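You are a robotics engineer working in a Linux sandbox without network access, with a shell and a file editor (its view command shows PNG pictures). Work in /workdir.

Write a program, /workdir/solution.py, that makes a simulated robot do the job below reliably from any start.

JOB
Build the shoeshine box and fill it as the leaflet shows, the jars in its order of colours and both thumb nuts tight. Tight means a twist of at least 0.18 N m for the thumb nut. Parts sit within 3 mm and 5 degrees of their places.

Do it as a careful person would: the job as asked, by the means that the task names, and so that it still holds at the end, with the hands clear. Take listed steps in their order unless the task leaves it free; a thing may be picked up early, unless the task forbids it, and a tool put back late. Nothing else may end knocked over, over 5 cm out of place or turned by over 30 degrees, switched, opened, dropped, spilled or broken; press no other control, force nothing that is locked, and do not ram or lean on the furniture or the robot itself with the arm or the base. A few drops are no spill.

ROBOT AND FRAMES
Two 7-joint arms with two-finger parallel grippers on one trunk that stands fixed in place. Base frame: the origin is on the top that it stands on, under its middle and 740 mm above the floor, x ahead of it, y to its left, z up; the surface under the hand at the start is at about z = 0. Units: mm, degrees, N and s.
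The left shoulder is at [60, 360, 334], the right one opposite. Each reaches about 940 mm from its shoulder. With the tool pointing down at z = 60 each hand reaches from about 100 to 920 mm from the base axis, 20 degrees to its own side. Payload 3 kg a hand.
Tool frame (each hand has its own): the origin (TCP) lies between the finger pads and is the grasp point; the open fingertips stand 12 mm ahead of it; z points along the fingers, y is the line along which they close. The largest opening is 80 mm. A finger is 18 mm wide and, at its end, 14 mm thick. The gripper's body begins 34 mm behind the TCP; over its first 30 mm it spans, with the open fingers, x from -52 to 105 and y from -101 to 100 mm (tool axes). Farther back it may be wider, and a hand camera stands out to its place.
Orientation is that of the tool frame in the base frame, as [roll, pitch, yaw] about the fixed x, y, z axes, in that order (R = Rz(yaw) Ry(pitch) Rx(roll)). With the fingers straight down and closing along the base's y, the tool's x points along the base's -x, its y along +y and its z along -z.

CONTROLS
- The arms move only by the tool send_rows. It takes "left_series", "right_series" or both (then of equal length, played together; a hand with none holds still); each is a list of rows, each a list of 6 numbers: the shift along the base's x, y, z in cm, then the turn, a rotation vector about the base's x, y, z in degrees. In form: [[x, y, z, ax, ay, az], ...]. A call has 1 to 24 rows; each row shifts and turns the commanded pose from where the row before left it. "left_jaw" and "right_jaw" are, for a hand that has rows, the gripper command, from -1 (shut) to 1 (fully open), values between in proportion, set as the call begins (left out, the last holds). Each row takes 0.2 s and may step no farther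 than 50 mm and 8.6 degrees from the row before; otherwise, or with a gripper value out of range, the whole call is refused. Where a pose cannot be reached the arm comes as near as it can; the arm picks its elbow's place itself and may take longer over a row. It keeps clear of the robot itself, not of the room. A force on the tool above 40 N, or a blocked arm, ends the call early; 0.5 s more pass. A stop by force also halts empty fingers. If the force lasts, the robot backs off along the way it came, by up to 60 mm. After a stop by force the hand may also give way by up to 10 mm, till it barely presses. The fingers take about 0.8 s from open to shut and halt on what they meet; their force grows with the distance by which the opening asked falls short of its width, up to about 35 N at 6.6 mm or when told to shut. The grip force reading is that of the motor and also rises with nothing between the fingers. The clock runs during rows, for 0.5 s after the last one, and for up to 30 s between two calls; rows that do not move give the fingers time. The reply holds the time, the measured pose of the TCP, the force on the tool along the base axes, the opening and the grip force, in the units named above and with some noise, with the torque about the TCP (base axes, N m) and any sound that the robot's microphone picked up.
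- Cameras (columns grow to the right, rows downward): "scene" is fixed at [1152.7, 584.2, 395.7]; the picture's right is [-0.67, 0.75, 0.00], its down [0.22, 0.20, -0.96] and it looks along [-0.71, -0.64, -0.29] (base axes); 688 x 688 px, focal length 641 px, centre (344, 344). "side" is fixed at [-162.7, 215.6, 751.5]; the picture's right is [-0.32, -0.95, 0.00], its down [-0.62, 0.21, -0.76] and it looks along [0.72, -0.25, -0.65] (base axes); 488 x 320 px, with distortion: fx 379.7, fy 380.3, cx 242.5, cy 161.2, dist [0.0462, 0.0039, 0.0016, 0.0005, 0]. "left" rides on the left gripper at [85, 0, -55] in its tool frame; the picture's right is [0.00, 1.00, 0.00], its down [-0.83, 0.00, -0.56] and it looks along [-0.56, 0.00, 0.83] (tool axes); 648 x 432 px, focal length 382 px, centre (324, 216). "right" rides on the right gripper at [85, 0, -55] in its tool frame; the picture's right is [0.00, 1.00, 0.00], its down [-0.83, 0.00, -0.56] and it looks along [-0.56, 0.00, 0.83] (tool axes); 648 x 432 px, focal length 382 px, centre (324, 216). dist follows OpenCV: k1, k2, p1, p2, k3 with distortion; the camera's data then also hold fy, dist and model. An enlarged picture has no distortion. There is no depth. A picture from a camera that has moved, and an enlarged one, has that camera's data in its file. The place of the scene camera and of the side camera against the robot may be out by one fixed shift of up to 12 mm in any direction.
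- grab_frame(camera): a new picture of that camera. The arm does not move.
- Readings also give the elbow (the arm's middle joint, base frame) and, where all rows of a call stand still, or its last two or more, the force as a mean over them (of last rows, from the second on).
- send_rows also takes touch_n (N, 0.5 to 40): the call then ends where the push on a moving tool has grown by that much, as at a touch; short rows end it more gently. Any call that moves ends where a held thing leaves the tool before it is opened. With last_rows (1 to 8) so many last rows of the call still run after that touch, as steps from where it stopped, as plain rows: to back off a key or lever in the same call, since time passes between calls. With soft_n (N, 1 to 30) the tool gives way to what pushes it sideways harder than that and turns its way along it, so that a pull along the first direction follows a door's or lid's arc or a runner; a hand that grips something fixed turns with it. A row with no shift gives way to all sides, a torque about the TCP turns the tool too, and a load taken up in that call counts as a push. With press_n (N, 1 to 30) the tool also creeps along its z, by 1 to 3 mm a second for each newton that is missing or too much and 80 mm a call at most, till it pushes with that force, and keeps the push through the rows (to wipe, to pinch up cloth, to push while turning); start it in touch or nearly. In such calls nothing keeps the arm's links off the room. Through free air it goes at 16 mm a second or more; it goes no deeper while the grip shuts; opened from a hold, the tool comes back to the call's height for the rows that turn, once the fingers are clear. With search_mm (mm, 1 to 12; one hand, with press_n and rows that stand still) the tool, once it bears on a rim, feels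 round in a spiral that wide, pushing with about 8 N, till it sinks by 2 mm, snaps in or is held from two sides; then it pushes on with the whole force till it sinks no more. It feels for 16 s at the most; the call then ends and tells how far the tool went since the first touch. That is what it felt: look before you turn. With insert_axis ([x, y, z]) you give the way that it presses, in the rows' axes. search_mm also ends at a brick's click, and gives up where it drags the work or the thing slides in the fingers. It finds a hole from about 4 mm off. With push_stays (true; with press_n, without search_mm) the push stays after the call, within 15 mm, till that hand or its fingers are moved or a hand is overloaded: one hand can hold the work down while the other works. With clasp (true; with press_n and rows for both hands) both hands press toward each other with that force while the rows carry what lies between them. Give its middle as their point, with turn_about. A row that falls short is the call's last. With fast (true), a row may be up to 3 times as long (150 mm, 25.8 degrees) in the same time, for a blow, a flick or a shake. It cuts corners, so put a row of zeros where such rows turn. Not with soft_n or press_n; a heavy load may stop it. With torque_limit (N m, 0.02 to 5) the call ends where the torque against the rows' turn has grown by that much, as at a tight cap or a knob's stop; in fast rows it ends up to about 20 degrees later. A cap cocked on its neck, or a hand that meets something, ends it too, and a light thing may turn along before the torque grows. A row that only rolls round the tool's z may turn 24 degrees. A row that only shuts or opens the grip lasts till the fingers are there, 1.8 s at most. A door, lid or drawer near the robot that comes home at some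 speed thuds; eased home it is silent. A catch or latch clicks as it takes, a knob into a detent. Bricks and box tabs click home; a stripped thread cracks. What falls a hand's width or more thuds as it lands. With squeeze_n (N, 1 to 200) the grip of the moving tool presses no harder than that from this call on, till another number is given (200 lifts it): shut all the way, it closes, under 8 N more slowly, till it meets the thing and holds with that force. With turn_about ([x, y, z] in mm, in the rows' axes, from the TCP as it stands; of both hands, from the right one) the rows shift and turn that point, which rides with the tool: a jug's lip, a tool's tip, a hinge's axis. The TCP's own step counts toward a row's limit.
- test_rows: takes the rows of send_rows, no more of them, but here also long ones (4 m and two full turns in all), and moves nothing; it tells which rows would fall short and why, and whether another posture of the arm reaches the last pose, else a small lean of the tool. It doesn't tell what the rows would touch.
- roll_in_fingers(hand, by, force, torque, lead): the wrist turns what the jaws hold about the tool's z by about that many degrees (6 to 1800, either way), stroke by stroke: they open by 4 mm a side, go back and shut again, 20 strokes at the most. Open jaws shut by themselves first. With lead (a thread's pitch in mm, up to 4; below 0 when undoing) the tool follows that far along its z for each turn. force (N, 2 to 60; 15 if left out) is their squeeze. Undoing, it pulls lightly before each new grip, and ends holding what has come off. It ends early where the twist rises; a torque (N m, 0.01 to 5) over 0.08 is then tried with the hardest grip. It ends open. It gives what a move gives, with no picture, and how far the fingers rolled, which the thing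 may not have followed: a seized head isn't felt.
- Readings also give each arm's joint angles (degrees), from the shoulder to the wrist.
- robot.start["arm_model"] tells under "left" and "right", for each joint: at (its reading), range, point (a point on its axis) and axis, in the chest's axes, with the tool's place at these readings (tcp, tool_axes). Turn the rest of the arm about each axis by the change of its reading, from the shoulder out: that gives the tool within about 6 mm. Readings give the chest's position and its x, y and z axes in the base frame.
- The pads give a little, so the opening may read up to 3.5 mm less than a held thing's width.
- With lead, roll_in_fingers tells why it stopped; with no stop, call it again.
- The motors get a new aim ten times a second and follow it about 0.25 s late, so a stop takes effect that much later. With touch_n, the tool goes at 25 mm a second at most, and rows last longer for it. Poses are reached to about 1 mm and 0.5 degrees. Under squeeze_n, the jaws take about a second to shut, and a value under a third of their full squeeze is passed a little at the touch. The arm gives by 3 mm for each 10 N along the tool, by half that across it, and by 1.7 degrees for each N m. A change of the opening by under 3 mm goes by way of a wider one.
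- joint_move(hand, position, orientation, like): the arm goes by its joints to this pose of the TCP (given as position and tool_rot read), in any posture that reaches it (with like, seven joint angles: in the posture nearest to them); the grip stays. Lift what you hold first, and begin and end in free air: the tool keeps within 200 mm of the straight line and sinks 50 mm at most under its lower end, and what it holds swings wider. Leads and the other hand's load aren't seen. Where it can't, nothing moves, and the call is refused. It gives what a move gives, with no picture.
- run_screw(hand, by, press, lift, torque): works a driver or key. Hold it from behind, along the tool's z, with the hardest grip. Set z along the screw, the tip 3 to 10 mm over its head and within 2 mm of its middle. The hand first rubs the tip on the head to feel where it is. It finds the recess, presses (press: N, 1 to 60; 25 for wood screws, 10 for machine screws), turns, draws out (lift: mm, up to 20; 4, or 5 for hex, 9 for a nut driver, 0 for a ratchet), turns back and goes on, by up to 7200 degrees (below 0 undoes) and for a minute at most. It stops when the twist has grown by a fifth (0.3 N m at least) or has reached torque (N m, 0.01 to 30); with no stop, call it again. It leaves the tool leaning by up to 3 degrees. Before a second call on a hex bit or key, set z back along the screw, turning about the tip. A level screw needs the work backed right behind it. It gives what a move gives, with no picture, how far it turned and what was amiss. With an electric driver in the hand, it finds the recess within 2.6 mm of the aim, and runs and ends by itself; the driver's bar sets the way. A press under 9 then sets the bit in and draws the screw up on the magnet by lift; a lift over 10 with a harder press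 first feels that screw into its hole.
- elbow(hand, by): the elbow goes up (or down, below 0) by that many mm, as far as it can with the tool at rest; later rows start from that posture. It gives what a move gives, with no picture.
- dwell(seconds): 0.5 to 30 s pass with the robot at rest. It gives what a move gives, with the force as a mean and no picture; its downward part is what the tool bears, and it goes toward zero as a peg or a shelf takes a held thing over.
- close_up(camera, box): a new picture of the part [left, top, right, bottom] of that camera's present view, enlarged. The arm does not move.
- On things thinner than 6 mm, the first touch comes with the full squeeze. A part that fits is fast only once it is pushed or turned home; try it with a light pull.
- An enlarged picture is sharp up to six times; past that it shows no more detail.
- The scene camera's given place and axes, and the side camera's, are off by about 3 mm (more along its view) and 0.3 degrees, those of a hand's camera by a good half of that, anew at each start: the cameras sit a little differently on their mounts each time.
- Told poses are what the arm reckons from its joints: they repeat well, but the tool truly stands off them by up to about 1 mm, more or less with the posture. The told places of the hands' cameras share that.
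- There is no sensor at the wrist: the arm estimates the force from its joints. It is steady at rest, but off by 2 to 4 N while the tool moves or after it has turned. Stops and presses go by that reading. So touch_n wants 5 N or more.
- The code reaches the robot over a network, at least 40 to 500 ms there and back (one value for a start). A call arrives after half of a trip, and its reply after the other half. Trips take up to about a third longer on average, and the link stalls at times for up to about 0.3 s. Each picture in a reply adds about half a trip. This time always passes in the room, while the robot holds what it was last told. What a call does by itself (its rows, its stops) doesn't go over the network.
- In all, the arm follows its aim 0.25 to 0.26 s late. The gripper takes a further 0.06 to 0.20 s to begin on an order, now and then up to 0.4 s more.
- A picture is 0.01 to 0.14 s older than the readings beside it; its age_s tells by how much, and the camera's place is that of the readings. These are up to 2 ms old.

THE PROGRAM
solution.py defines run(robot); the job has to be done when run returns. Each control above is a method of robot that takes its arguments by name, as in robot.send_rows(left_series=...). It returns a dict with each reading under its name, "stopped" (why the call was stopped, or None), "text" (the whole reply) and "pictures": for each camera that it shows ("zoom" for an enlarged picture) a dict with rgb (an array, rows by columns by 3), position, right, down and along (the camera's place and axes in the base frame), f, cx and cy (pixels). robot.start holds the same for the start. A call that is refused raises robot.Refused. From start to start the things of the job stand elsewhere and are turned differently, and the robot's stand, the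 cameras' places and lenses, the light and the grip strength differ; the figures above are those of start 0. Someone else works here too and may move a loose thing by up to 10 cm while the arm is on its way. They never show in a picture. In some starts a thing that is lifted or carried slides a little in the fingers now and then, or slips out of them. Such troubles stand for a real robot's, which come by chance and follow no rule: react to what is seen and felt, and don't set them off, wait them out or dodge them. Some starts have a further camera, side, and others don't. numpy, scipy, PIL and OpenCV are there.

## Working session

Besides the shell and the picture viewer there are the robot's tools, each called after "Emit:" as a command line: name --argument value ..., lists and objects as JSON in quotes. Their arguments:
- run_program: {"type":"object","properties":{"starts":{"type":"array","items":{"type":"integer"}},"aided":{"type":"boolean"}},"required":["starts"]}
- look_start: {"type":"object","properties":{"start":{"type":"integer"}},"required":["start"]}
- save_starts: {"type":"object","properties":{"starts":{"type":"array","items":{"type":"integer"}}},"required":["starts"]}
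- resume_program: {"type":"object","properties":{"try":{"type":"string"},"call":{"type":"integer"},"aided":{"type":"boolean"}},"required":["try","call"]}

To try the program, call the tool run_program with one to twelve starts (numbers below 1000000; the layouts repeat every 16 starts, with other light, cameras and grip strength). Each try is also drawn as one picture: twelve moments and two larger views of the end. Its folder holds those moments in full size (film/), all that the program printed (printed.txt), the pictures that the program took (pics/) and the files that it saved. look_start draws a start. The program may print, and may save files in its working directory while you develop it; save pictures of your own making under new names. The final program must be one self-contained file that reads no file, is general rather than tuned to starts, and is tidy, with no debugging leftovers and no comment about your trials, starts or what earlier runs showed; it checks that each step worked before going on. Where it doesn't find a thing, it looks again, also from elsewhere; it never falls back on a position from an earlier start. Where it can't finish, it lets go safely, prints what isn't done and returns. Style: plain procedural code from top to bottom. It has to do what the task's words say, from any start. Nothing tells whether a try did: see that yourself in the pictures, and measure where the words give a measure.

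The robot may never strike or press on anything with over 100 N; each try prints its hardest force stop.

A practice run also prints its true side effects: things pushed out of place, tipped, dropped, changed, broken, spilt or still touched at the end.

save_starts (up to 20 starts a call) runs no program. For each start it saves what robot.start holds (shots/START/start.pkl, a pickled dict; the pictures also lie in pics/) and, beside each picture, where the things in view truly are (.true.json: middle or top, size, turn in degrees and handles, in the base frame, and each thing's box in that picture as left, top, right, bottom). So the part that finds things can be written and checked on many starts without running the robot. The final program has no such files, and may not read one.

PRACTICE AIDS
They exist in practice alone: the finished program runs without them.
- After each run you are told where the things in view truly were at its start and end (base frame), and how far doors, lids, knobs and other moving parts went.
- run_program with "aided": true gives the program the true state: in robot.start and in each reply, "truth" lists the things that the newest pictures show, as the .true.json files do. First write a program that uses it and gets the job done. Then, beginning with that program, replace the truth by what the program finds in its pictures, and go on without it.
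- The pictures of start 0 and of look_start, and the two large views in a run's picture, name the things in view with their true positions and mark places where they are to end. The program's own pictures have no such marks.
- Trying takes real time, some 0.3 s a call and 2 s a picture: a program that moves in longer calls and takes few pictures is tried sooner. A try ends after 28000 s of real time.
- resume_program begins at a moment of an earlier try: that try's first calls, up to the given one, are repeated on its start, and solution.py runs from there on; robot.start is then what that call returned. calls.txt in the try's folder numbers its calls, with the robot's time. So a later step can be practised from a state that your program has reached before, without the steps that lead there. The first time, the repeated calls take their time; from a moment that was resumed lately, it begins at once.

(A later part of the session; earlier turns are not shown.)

View /workdir/runs/002_start0/pics/001_zoom.png

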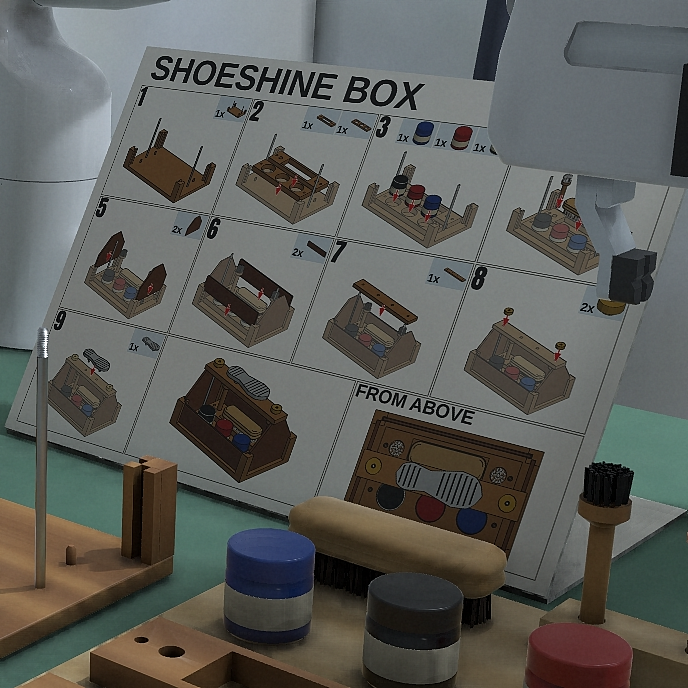

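View /workdir/runs/002_start0/pics/007_zoom.png

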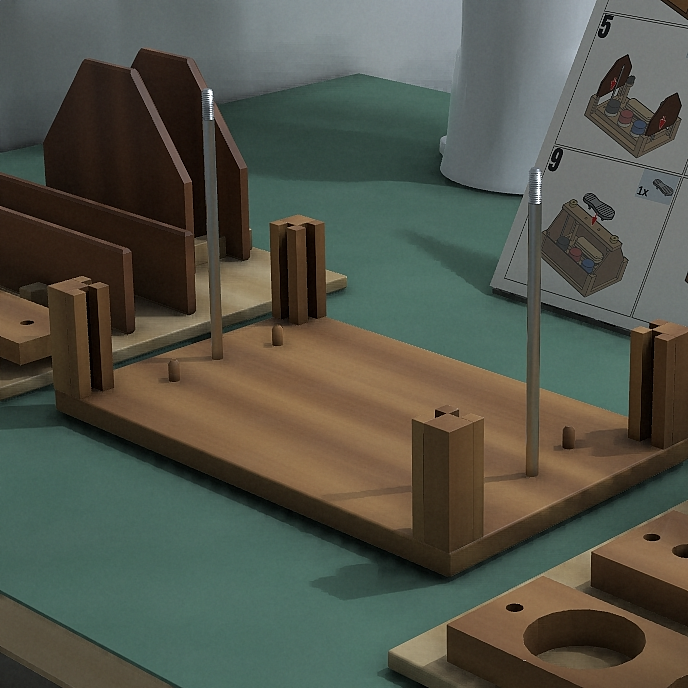

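View /workdir/runs/002_start0/pics/008_zoom.png

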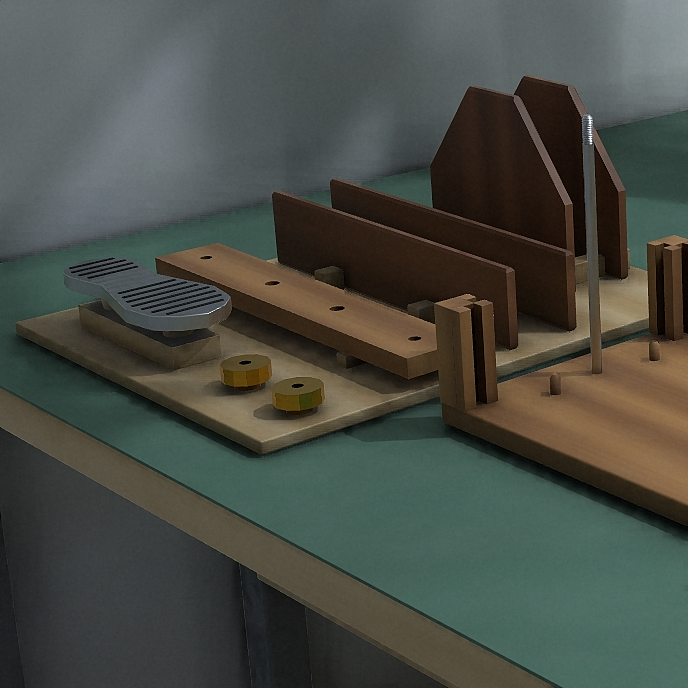

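View /workdir/runs/002_start0/pics/009_zoom.png

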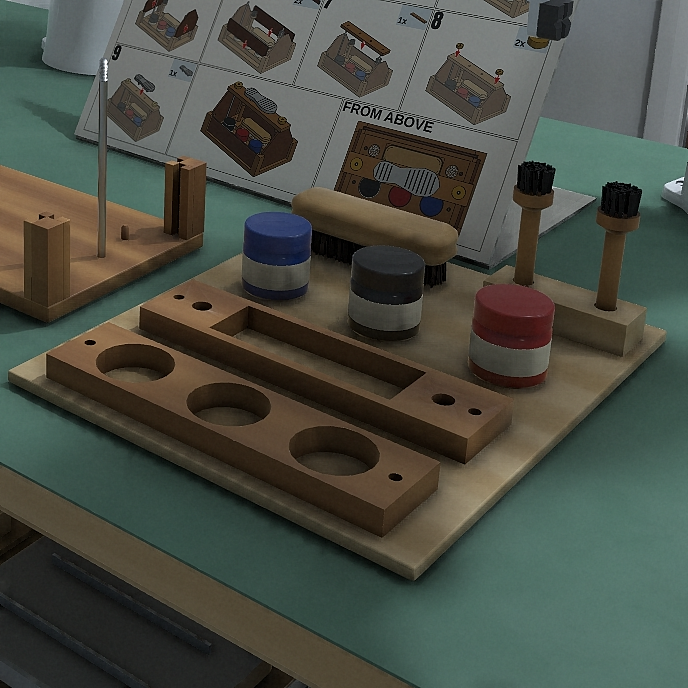

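```bash
cd /workdir; cat > summ.py <<'E'
import json,glob,pickle,sys
import numpy as np
from PIL import Image
for s in range(16):
    th={}
    for f in glob.glob(f'shots/{s}/pics/*.true.json'):
        for t in json.load(open(f))['things']:
            th[(t['name'],tuple(t['centre']))]=t
    st=pickle.load(open(f'shots/{s}/start.pkl','rb'))
    print('==',s,list(st['pictures']),st['pictures']['scene']['position'],st['pictures']['scene']['f'],st['left_position'],st['right_position'],st['left_tool_rot'],st['right_tool_rot'],st['chest position'])
    print('; '.join(f"{k[0].replace('shoe cream ','')} {[int(v) for v in k[1]]} {int(t['yaw'])}" for k,t in sorted(th.items())))
    if s==0: sz={k[0]:t['size'] for k,t in th.items()}
    for k,t in th.items():
        if sz.get(k[0])!=t['size']: print('   size',k[0],t['size'])
for j in range(4):
    im=Image.new('RGB',(688*2,688*2))
    for i in range(4):
        st=pickle.load(open(f'shots/{j*4+i}/start.pkl','rb'))
        im.paste(Image.fromarray(st['pictures']['scene']['rgb']),(688*(i%2),688*(i//2)))
    im.save(f'pics/m{j}.png')
E
python3 summ.py
```

```text
== 0 ['scene', 'right', 'left', 'side'] [1152.7  584.2  395.7] 641.1 [547.0, 390.5, 255.6] [557.8, -180.1, 273.6] [-180.0, 0.0, -180.0] [-180.0, 0.0, 180.0] [0.1, 0.1, 334.1]
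black jar [452, 220, 33] -91; blue jar [450, 135, 33] -91; brush holder [535, 219, 17] 89; buffing brush [368, 161, 29] 89; dauber [369, 276, 61] -91; dauber [370, 331, 61] -91; end panel [368, -403, 70] 90; end panel [412, -403, 70] 90; footrest [637, -448, 28] 90; jar holder [621, 217, 17] 89; red jar [453, 305, 33] -91; shine box frame [500, -93, 81] 90; side panel [456, -403, 34] 90; side panel [500, -403, 34] 90; thumb nut [637, -341, 16] -90; top bar [560, -403, 23] 90
== 1 ['scene', 'right', 'left', 'side'] [1190.9  911.7  513.1] 917.7 [589.5, 322.5, 245.8] [536.8, -140.5, 311.3] [180.0, 0.0, 179.9] [-180.0, 0.0, 179.9] [0.1, 0.1, 334.1]
black jar [446, 220, 33] -88; blue jar [449, 135, 33] -88; brush holder [529, 223, 17] 92; buffing brush [365, 158, 29] 92; dauber [359, 327, 61] -88; dauber [361, 272, 61] -88; end panel [368, -403, 70] 90; end panel [412, -403, 70] 90; footrest [637, -448, 28] 90; jar holder [615, 226, 17] 92; red jar [443, 305, 33] -88; shine box frame [480, -88, 81] 89; side panel [456, -403, 34] 90; side panel [500, -403, 34] 90; thumb nut [637, -341, 16] -90; top bar [560, -403, 23] 90
== 2 ['scene', 'right', 'left', 'side'] [1076.3  598.1  388.3] 649.6 [477.2, 291.9, 302.6] [513.6, -161.1, 251.5] [-180.0, 0.0, 180.0] [-180.0, -0.1, 179.8] [0.1, 0.2, 334.0]
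black jar [476, 213, 33] -86; blue jar [482, 128, 33] -86; brush holder [559, 219, 17] 94; buffing brush [397, 147, 29] 94; dauber [385, 316, 61] -86; dauber [389, 262, 61] -86; end panel [368, -403, 70] 90; end panel [412, -403, 70] 90; footrest [637, -448, 28] 90; jar holder [644, 225, 17] 94; red jar [470, 298, 33] -86; shine box frame [500, -93, 81] 90; side panel [456, -403, 34] 90; side panel [500, -403, 34] 90; thumb nut [637, -341, 16] -90; top bar [560, -403, 23] 90
== 3 ['scene', 'right', 'left', 'side'] [926.  684.  503.1] 744.1 [511.9, 376.6, 327.1] [516.5, -102.2, 303.7] [180.0, -0.1, -180.0] [-180.0, 0.0, -180.0] [-0.0, 0.2, 333.8]
black jar [468, 217, 33] -90; blue jar [468, 132, 33] -90; brush holder [551, 217, 17] 90; buffing brush [385, 157, 29] 90; dauber [385, 272, 61] -90; dauber [385, 327, 61] -90; end panel [368, -403, 70] 90; end panel [412, -403, 70] 90; footrest [637, -448, 28] 90; jar holder [637, 217, 17] 90; red jar [468, 302, 33] -90; shine box frame [474, -86, 81] 85; side panel [456, -403, 34] 90; side panel [500, -403, 34] 90; thumb nut [637, -341, 16] -90; top bar [560, -403, 23] 90
== 4 ['scene', 'right', 'left', 'side'] [1070.3  626.3  417.3] 668.4 [578.4, 385.2, 314.9] [636.0, -194.2, 351.5] [-180.0, 0.0, -180.0] [180.0, 0.0, -180.0] [0.0, -0.1, 334.2]
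black jar [468, 217, 33] -90; blue jar [468, 132, 33] -90; brush holder [551, 217, 17] 90; buffing brush [385, 157, 29] 90; dauber [385, 272, 61] -90; dauber [385, 327, 61] -90; end panel [368, -403, 70] 90; end panel [412, -403, 70] 90; footrest [637, -448, 28] 90; jar holder [637, 217, 17] 90; red jar [468, 302, 33] -90; shine box frame [478, -88, 81] 90; side panel [456, -403, 34] 90; side panel [500, -403, 34] 90; thumb nut [637, -341, 16] -90; top bar [560, -403, 23] 90
== 5 ['scene', 'right', 'left', 'side'] [ 842.1 1087.8  508.2] 945.1 [545.0, 351.7, 293.1] [546.3, -206.0, 327.8] [-180.0, 0.0, 180.0] [180.0, 0.0, 180.0] [-0.1, 0.0, 333.9]
black jar [468, 217, 33] -90; blue jar [468, 132, 33] -90; brush holder [551, 217, 17] 90; buffing brush [385, 157, 29] 90; dauber [385, 272, 61] -90; dauber [385, 327, 61] -90; end panel [368, -403, 70] 90; end panel [412, -403, 70] 90; footrest [637, -448, 28] 90; jar holder [637, 217, 17] 90; red jar [468, 302, 33] -90; shine box frame [500, -93, 81] 90; side panel [456, -403, 34] 90; side panel [500, -403, 34] 90; thumb nut [637, -341, 16] -90; top bar [560, -403, 23] 90
== 6 ['scene', 'right', 'left', 'side'] [972.5 652.1 414. ] 678.6 [529.4, 334.5, 341.4] [570.3, -119.0, 273.1] [-179.9, 0.0, 180.0] [180.0, 0.0, 180.0] [-0.1, -0.1, 334.0]
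black jar [462, 214, 33] -91; blue jar [461, 129, 33] -91; brush holder [545, 213, 17] 89; buffing brush [378, 155, 29] 89; dauber [379, 270, 61] -91; dauber [380, 325, 61] -91; end panel [368, -403, 70] 90; end panel [412, -403, 70] 90; footrest [637, -448, 28] 90; jar holder [631, 212, 17] 89; red jar [463, 299, 33] -91; shine box frame [500, -93, 81] 90; side panel [456, -403, 34] 90; side panel [500, -403, 34] 90; thumb nut [637, -341, 16] -90; top bar [560, -403, 23] 90
== 7 ['scene', 'right', 'left', 'side'] [1224.8  952.5  384.8] 944.5 [520.5, 368.7, 283.2] [529.6, -104.0, 292.5] [180.0, 0.1, 179.9] [180.0, 0.0, 179.9] [-0.0, -0.0, 334.1]
black jar [461, 217, 33] -87; blue jar [465, 132, 33] -87; brush holder [544, 221, 17] 93; buffing brush [381, 153, 29] 93; dauber [372, 322, 61] -87; dauber [375, 267, 61] -87; end panel [368, -403, 70] 90; end panel [412, -403, 70] 90; footrest [637, -448, 28] 90; jar holder [630, 225, 17] 93; red jar [456, 302, 33] -87; shine box frame [500, -93, 81] 90; side panel [456, -403, 34] 90; side panel [500, -403, 34] 90; thumb nut [637, -341, 16] -90; top bar [560, -403, 23] 90
== 8 ['scene', 'right', 'left', 'side'] [1355.1  736.2  706.9] 858.5 [555.9, 377.3, 271.6] [592.1, -189.4, 260.4] [180.0, 0.0, -180.0] [180.0, 0.0, -180.0] [0.1, 0.0, 333.9]
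black jar [466, 219, 33] -91; blue jar [464, 134, 33] -91; brush holder [549, 217, 17] 89; buffing brush [381, 160, 29] 89; dauber [384, 275, 61] -91; dauber [385, 330, 61] -91; end panel [366, -449, 70] 89; end panel [410, -450, 70] 89; footrest [634, -499, 28] 89; jar holder [635, 215, 17] 89; red jar [467, 304, 33] -91; shine box frame [492, -89, 81] 88; side panel [454, -451, 34] 89; side panel [498, -452, 34] 89; thumb nut [636, -392, 16] -91; top bar [558, -453, 23] 89
== 9 ['scene', 'right', 'left', 'side'] [1063.8  535.1  540.6] 632.5 [479.8, 288.4, 295.6] [628.5, -158.1, 337.8] [180.0, -0.1, -180.0] [179.9, 0.0, 179.8] [0.2, 0.0, 334.0]
black jar [468, 217, 33] -90; blue jar [468, 132, 33] -90; brush holder [551, 217, 17] 90; buffing brush [385, 157, 29] 90; dauber [385, 272, 61] -90; dauber [385, 327, 61] -90; end panel [366, -422, 70] 89; end panel [410, -423, 70] 89; footrest [635, -470, 28] 89; jar holder [637, 217, 17] 90; red jar [468, 302, 33] -90; shine box frame [485, -92, 81] 90; side panel [454, -423, 34] 89; side panel [498, -423, 34] 89; thumb nut [636, -363, 16] -91; top bar [558, -424, 23] 89
== 10 ['scene', 'right', 'left', 'side'] [1097.6  556.1  459.9] 634.9 [567.3, 301.3, 317.2] [542.6, -181.1, 268.4] [180.0, 0.0, 180.0] [-179.9, 0.0, -179.9] [0.2, 0.1, 333.9]
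black jar [464, 212, 33] -92; blue jar [461, 127, 33] -92; brush holder [547, 209, 17] 88; buffing brush [379, 155, 29] 88; dauber [383, 270, 61] -92; dauber [385, 325, 61] -92; end panel [368, -403, 70] 90; end panel [412, -403, 70] 90; footrest [637, -448, 28] 90; jar holder [633, 206, 17] 88; red jar [467, 297, 33] -92; shine box frame [489, -89, 81] 90; side panel [456, -403, 34] 90; side panel [500, -403, 34] 90; thumb nut [637, -341, 16] -90; top bar [560, -403, 23] 90
== 11 ['scene', 'right', 'left', 'side'] [935.5 649.2 529.2] 713.0 [485.9, 359.4, 261.3] [602.8, -143.5, 247.3] [-180.0, 0.0, 179.9] [180.0, -0.1, 179.9] [-0.1, -0.1, 333.9]
black jar [460, 216, 33] -90; blue jar [459, 131, 33] -90; brush holder [543, 216, 17] 90; buffing brush [377, 157, 29] 90; dauber [377, 272, 61] -90; dauber [378, 327, 61] -90; end panel [368, -403, 70] 90; end panel [412, -403, 70] 90; footrest [637, -448, 28] 90; jar holder [629, 215, 17] 90; red jar [461, 301, 33] -90; shine box frame [482, -84, 81] 89; side panel [456, -403, 34] 90; side panel [500, -403, 34] 90; thumb nut [637, -341, 16] -90; top bar [560, -403, 23] 90
== 12 ['scene', 'right', 'left', 'side'] [1017.8 1044.6  406.6] 945.1 [477.8, 251.7, 295.8] [515.1, -186.8, 282.9] [-180.0, 0.0, 179.9] [-179.9, 0.0, 180.0] [-0.1, 0.1, 333.8]
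black jar [470, 214, 33] -86; blue jar [477, 129, 33] -86; brush holder [553, 220, 17] 94; buffing brush [392, 148, 29] 94; dauber [379, 318, 61] -86; dauber [384, 263, 61] -86; end panel [368, -403, 70] 90; end panel [412, -403, 70] 90; footrest [637, -448, 28] 90; jar holder [639, 226, 17] 94; red jar [464, 299, 33] -86; shine box frame [500, -93, 81] 90; side panel [456, -403, 34] 90; side panel [500, -403, 34] 90; thumb nut [637, -341, 16] -90; top bar [560, -403, 23] 90
== 13 ['scene', 'right', 'left', 'side'] [820.2 744.6 363.6] 729.0 [510.7, 275.1, 255.9] [551.6, -142.8, 306.1] [180.0, 0.0, -180.0] [-180.0, 0.0, -180.0] [-0.1, 0.0, 333.9]
black jar [467, 217, 33] -94; blue jar [462, 132, 33] -94; brush holder [550, 211, 17] 86; buffing brush [381, 162, 29] 87; dauber [388, 277, 61] -94; dauber [391, 331, 61] -94; end panel [368, -403, 70] 90; end panel [412, -403, 70] 90; footrest [637, -448, 28] 90; jar holder [636, 206, 17] 86; red jar [473, 301, 33] -94; shine box frame [500, -93, 81] 90; side panel [456, -403, 34] 90; side panel [500, -403, 34] 90; thumb nut [637, -341, 16] -90; top bar [560, -403, 23] 90
== 14 ['scene', 'right', 'left', 'side'] [1027.9  620.9  483.7] 683.0 [560.3, 370.2, 279.7] [570.7, -209.5, 245.4] [-179.9, -0.1, 180.0] [180.0, 0.0, 180.0] [-0.3, -0.0, 333.9]
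black jar [473, 215, 33] -88; blue jar [477, 130, 33] -88; brush holder [556, 219, 17] 92; buffing brush [393, 152, 29] 93; dauber [385, 322, 61] -88; dauber [388, 267, 61] -88; end panel [368, -403, 70] 90; end panel [412, -403, 70] 90; footrest [637, -448, 28] 90; jar holder [642, 223, 17] 92; red jar [469, 300, 33] -88; shine box frame [485, -92, 81] 91; side panel [456, -403, 34] 90; side panel [500, -403, 34] 90; thumb nut [637, -341, 16] -90; top bar [560, -403, 23] 90
== 15 ['scene', 'right', 'left', 'side'] [1283.9  749.7  697.6] 879.0 [470.1, 309.9, 301.4] [516.9, -191.3, 319.8] [-180.0, 0.0, 180.0] [180.0, 0.0, 179.8] [0.0, -0.1, 334.0]
black jar [468, 217, 33] -90; blue jar [468, 132, 33] -90; brush holder [551, 217, 17] 90; buffing brush [385, 157, 29] 90; dauber [385, 272, 61] -90; dauber [385, 327, 61] -90; end panel [368, -403, 70] 90; end panel [412, -403, 70] 90; footrest [637, -448, 28] 90; jar holder [637, 217, 17] 90; red jar [468, 302, 33] -90; shine box frame [488, -86, 81] 89; side panel [456, -403, 34] 90; side panel [500, -403, 34] 90; thumb nut [637, -341, 16] -90; top bar [560, -403, 23] 90
```

View /workdir/pics/m0.png

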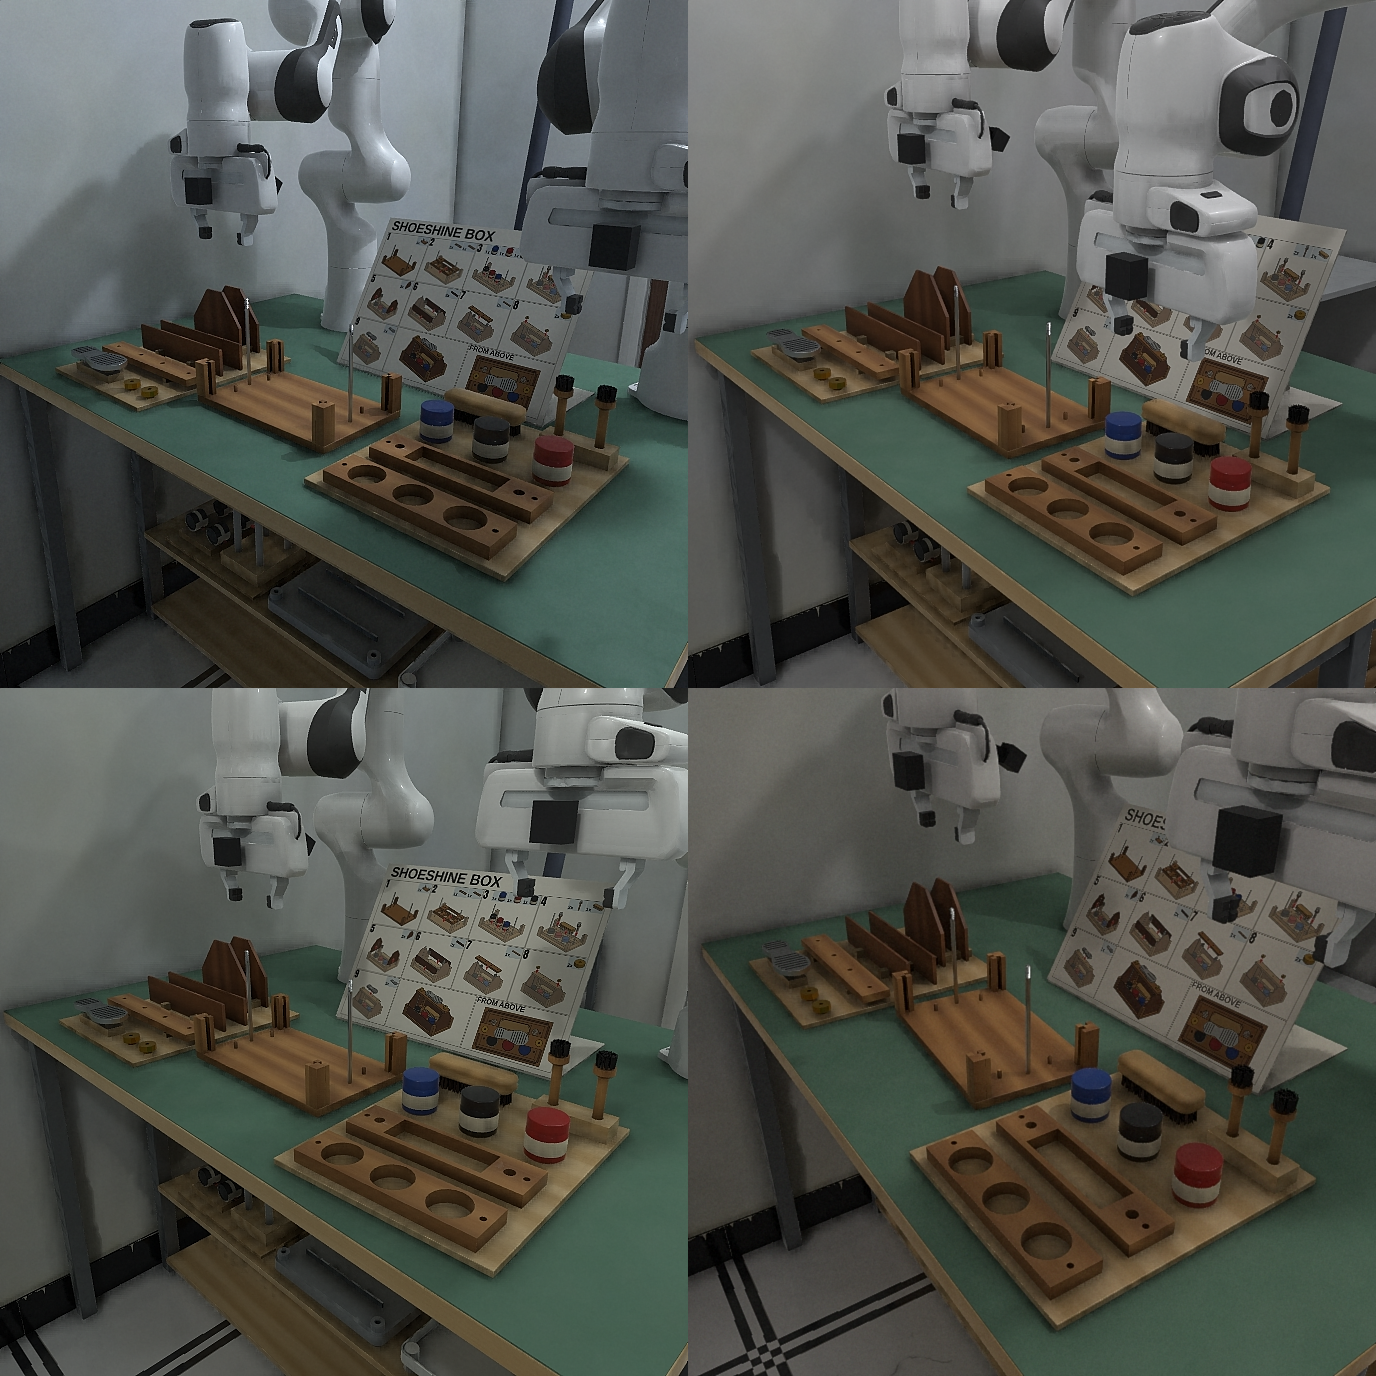

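```bash
cd /workdir; cat > solution.py <<'E'
import numpy as np, json
from PIL import Image
def proj(c,p):
    d=np.array(p,float)-c['position']
    return np.array([c['cx']+c['f']*d@c['right']/(d@c['along']),c['cy']+c['f']*d@c['down']/(d@c['along'])])
def run(robot):
    p=np.array(robot.start['left_position'])
    d=(np.array([420,560,520])-p)/10/12
    r=robot.send_rows(left_series=[[*d,0,0,0]]*12)
    print(r['text'],list(r['pictures']))
    r=robot.grab_frame(camera='scene'); c=r['pictures']['scene']
    print(r['text'])
    u=proj(c,[250,100,120]); h=c['f']*0.2
    robot.close_up(camera='scene',box=[int(v) for v in [u[0]-h,u[1]-h,u[0]+h,u[1]+h]])
    if abs(c['f']-632.5)<1:
        for dx in (-1,0,1):
            for dy in (-1,0,1):
                m=u+np.array([dx,dy])*h*.55; g=h*.4
                robot.close_up(camera='scene',box=[int(v) for v in [m[0]-g,m[1]-g,m[0]+g,m[1]+g]])
E
cat > leaf.py <<'E'
import pickle,numpy as np,cv2
from PIL import Image
def proj(c,p):
    d=np.array(p,float)-c['position']
    return np.array([c['cx']+c['f']*d@c['right']/(d@c['along']),c['cy']+c['f']*d@c['down']/(d@c['along'])])
im=Image.new('RGB',(1400,1400))
for s in range(16):
    c=pickle.load(open(f'shots/{s}/start.pkl','rb'))['pictures']['scene']
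    u=proj(c,[250,100,110]);h=c['f']*200/np.linalg.norm(c['position']-[250,100,110])
    im.paste(Image.fromarray(c['rgb']).crop((u[0]-h,u[1]-h,u[0]+h,u[1]+h)).resize((350,350),Image.LANCZOS),(350*(s%4),350*(s//4)))
im.save('pics/leaf.png')
E
python3 leaf.py
```

```text
(no output)
```

Emit:
run_program --starts '[9]'

```text
start 9: the program ran to its end; ended at 5 s after 12 calls; force stops 0; side effects: none; picture: runs/003_start9/film.png
truly, at the start (base frame, mm): shine box frame middle [485.0, -92.0, 81.0], turned 90.0 degrees; side panel middle [498.0, -423.0, 34.0], turned 89.0 degrees; end panel middle [410.0, -423.0, 70.0], turned 89.0 degrees; dauber middle [385.0, 272.0, 61.0], turned -90.0 degrees; side panel middle [454.0, -423.0, 34.0], turned 89.0 degrees; end panel middle [366.0, -422.0, 70.0], turned 89.0 degrees; dauber middle [385.0, 327.0, 61.0], turned -90.0 degrees; jar holder middle [637.0, 217.0, 17.0], turned 90.0 degrees; brush holder middle [551.0, 217.0, 17.0], turned 90.0 degrees; black shoe cream jar middle [468.0, 217.0, 33.0], turned -90.0 degrees; red shoe cream jar middle [468.0, 302.0, 33.0], turned -90.0 degrees; blue shoe cream jar middle [468.0, 132.0, 33.0], turned -90.0 degrees; buffing brush middle [385.0, 157.0, 29.0], turned 90.0 degrees; top bar middle [558.0, -424.0, 23.0], turned 89.0 degrees; footrest middle [635.0, -470.0, 28.0], turned 89.0 degrees; thumb nut middle [636.0, -363.0, 16.0], turned -91.0 degrees
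truly, at the end (base frame, mm): shine box frame middle [485.0, -92.0, 81.0], turned 90.0 degrees; side panel middle [498.0, -423.0, 34.0], turned 89.0 degrees; end panel middle [410.0, -423.0, 70.0], turned 89.0 degrees; dauber middle [385.0, 272.0, 61.0], turned -90.0 degrees; side panel middle [454.0, -423.0, 34.0], turned 89.0 degrees; end panel middle [366.0, -422.0, 70.0], turned 89.0 degrees; dauber middle [385.0, 327.0, 61.0], turned -90.0 degrees; jar holder middle [637.0, 217.0, 17.0], turned 90.0 degrees; brush holder middle [551.0, 217.0, 17.0], turned 90.0 degrees; black shoe cream jar middle [468.0, 217.0, 33.0], turned -90.0 degrees; red shoe cream jar middle [468.0, 302.0, 33.0], turned -90.0 degrees; blue shoe cream jar middle [468.0, 132.0, 33.0], turned -90.0 degrees; buffing brush middle [385.0, 157.0, 29.0], turned 90.0 degrees; top bar middle [558.0, -424.0, 23.0], turned 89.0 degrees; footrest middle [635.0, -470.0, 28.0], turned 89.0 degrees; thumb nut middle [636.0, -363.0, 16.0], turned -91.0 degrees
time_s: 3.0
left_position: [419.1, 560.1, 520.2]
left_tool_rot: [-179.9, 0.0, 179.9]
left_ft_force: [0.8, -0.4, -0.9]
left_moment: [0.03, 0.07, 0.01]
left_gripper_width: 80.0
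left_finger_force: 0.1
left_joint angles: [-8.0, -26.9, -15.9, 117.0, -7.0, 89.2, -22.3]
left_elbow: [-14.9, 372.1, 652.0]
right_position: [628.5, -158.1, 337.8]
right_tool_rot: [179.9, 0.0, 179.8]
right_ft_force: [-0.4, -0.3, -1.4]
right_moment: [0.15, -0.17, 0.13]
right_gripper_width: 80.0
right_finger_force: 0.0
right_joint angles: [15.7, 9.3, 4.1, 105.7, -0.7, 65.0, 20.2]
right_elbow: [186.1, -319.0, 632.9]
left joints allow a turn about the tool's z of: [250.0, -150.0]
chest position: [0.2, 0.0, 334.0]
chest axes: [[1.0, 0.0, 0.0], [0.0, 1.0, 0.0], [0.0, 0.0, 1.0]] []
taken
```

View /workdir/pics/leaf.png

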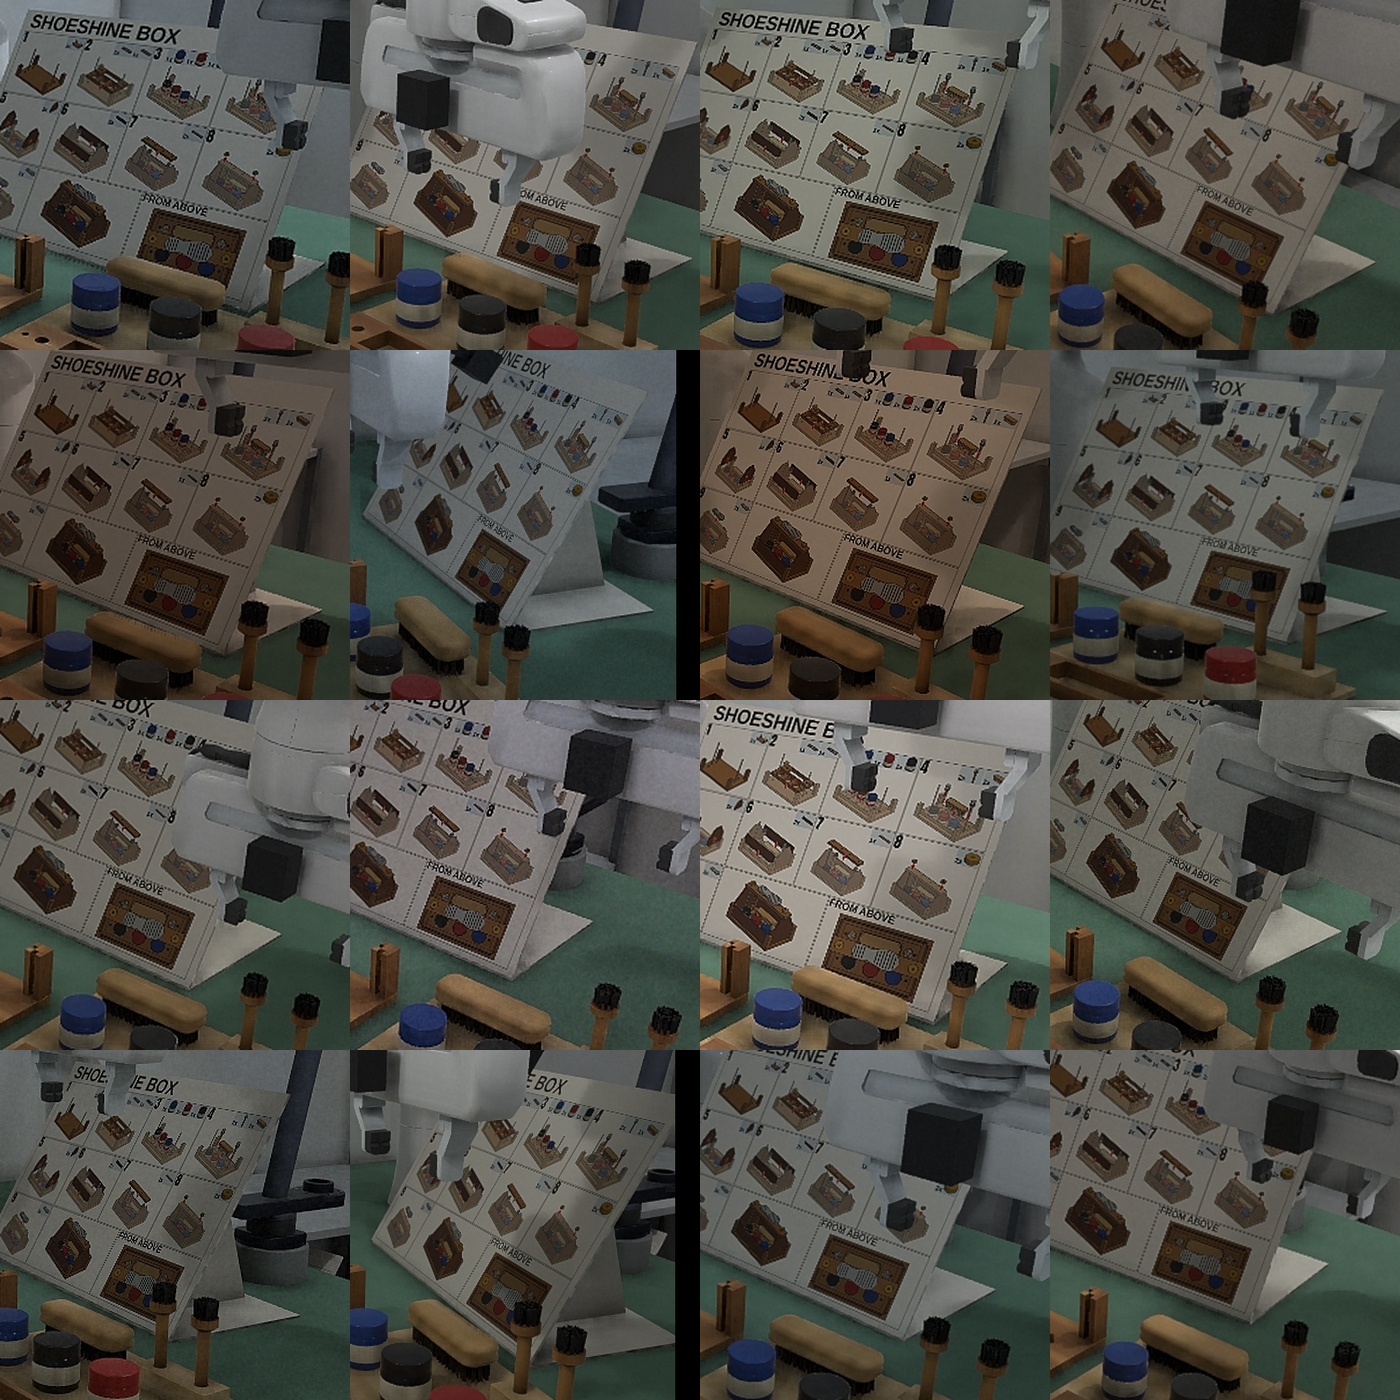

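```bash
cd /workdir; ls runs/003_start9/pics; cat > mont.py <<'E'
import sys
from PIL import Image
import numpy as np
# usage: mont.py out cols scale gamma files...
out,cols,scale,gam=sys.argv[1],int(sys.argv[2]),float(sys.argv[3]),float(sys.argv[4])
ims=[Image.open(f).convert('RGB') for f in sys.argv[5:]]
ims=[i.resize((int(i.width*scale),int(i.height*scale)),Image.LANCZOS) for i in ims]
w=max(i.width for i in ims);h=max(i.height for i in ims)
m=Image.new('RGB',(w*cols,h*((len(ims)+cols-1)//cols)))
for k,i in enumerate(ims): m.paste(i,(w*(k%cols),h*(k//cols)))
m=Image.fromarray((255*(np.asarray(m)/255.)**gam).astype(np.uint8))
m.save(out)
E
python3 mont.py pics/a.png 3 0.8 0.7 $(for i in 3 6 9 4 7 10 5 8 11; do printf "runs/003_start9/pics/%03d_zoom.png " $i; done)
```

```text
000_left.json
000_left.png
000_right.json
000_right.png
000_scene.json
000_scene.png
000_side.json
000_side.png
002_scene.json
002_scene.png
003_zoom.json
003_zoom.png
004_zoom.json
004_zoom.png
005_zoom.json
005_zoom.png
006_zoom.json
006_zoom.png
007_zoom.json
007_zoom.png
008_zoom.json
008_zoom.png
009_zoom.json
009_zoom.png
010_zoom.json
010_zoom.png
011_zoom.json
011_zoom.png
012_zoom.json
012_zoom.png
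```

View /workdir/pics/a.png

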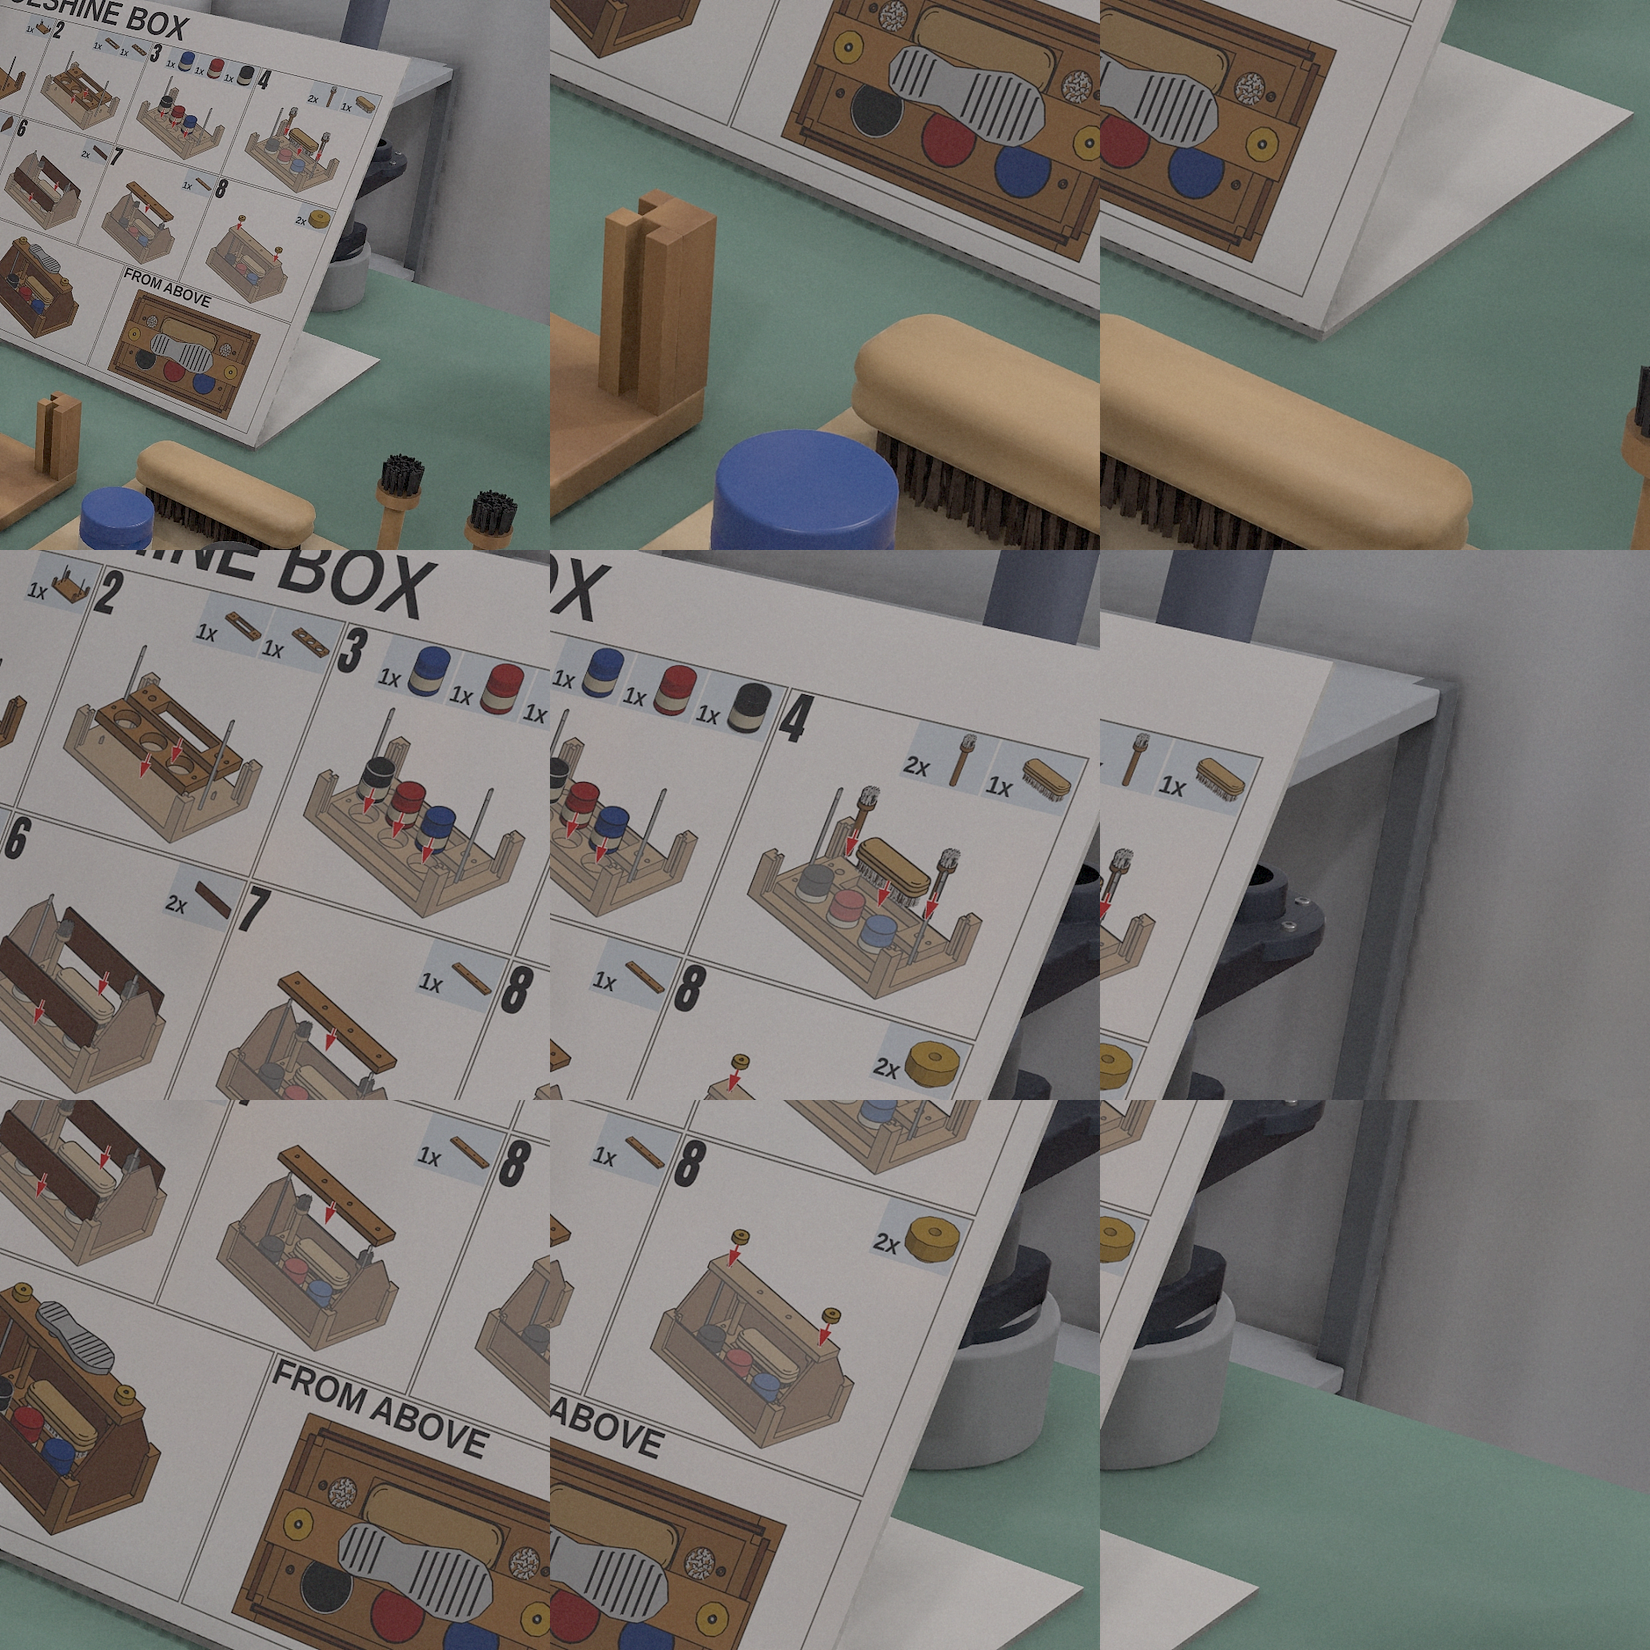

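```bash
cd /workdir; mkdir -p dev; cat > dev/lib0.py <<'E'
import numpy as np, json, pickle, time
from scipy.spatial.transform import Rotation as Rot
S={}
LOG=[]
def note(r):
    for k,v in r.items():
        if k not in('pictures',): S[k]=v
    return r
def pose(h):
    return np.array(S[h+'_position'],float),Rot.from_euler('xyz',S[h+'_tool_rot'],degrees=True).as_matrix()
def down(yaw,tilt=0):
    # yaw: direction of tool x (camera side); tilt>0 turns the camera's view toward straight down
    return (Rot.from_euler('z',yaw,degrees=True)*Rot.from_euler('x',180,degrees=True)*Rot.from_euler('y',tilt,degrees=True)).as_matrix()
def go(robot,h,p,R=None,step=40,**kw):
    p0,R0=pose(h)
    if R is None: R=R0
    d=np.array(p,float)-p0; w=Rot.from_matrix(R@R0.T).as_rotvec(degrees=True)
    n=int(max(1,np.ceil(np.linalg.norm(d)/step),np.ceil(np.linalg.norm(w)/8)))
    rows=[[*map(float,d/n/10),*map(float,w/n)]]*n
    while rows:
        r=note(robot.send_rows(**{h+'_series':rows[:24]},**kw)); rows=rows[24:]
        if r['stopped']: print('STOP',r['stopped']);break
    p1,R1=pose(h)
    print(h,'err',np.round(p1-p,2),np.round(Rot.from_matrix(R1@R.T).as_rotvec(degrees=True),2),'F',S[h+'_ft_force'],'w',S[h+'_gripper_width'],'t',S['time_s'])
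    return r
def look(robot,h,target,yaw,tilt,dist):
    R=down(yaw,tilt)
    cam=np.array(target,float)-dist*R@np.array([-0.5614,0,0.8275])
    go(robot,h,cam-R@np.array([85,0,-55.]),R)
def snap(robot,h,name,box=None):
    r=robot.grab_frame(camera=h) if box is None else robot.close_up(camera=h,box=box)
    c=list(r['pictures'].values())[0]
    LOG.append(dict(name=name,cam=h,pic=c,state=dict(S),truth=r.get('truth')))
    return c
def dump():
    pickle.dump(LOG,open('log.pkl','wb'))
E
cat > dev/e1.py <<'E'
def run(robot):
    note(robot.start)
    t0=time.time()
    go(robot,'left',[450,450,380],down(180))
    go(robot,'right',[500,-150,330],down(180))
    for i in range(3):
        note(robot.send_rows(right_series=[[0]*6])); print('zero',S['right_position'],S['right_tool_rot'],S['right_ft_force'])
    for d in [0.03,0.03,0.03,0.03,-0.03,-0.03,-0.03,-0.03,0.1,-0.1]:
        note(robot.send_rows(right_series=[[d,0,0,0,0,0]])); print(d,S['right_position'],S['right_tool_rot'],S['right_ft_force'])
    for i in range(3): go(robot,'right',[500,-150,330],down(180))
    print('real',time.time()-t0)
    for yaw,tilt,dist in [(180,34,400),(180,0,400),(270,0,400),(270,34,400),(180,20,400),(100,0,400),(100,34,400)]:
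        look(robot,'right',[500,-93,30],yaw,tilt,dist); snap(robot,'right',f'frame_{yaw}_{tilt}')
        print(S['right_joint angles'])
    print('real',time.time()-t0)
    for yaw,tilt,dist in [(100,10,420),(180,34,450),(180,0,420)]:
        look(robot,'right',[510,-403,30],yaw,tilt,dist); snap(robot,'right',f'rb_{yaw}_{tilt}')
    go(robot,'right',[450,-400,380],down(180))
    for yaw,tilt,dist in [(180,34,430),(180,0,400),(270,10,400)]:
        look(robot,'left',[510,217,30],yaw,tilt,dist); snap(robot,'left',f'lb_{yaw}_{tilt}')
    print('real',time.time()-t0)
    dump()
E
cat dev/lib0.py dev/e1.py > solution.py
```

```text
(no output)
```

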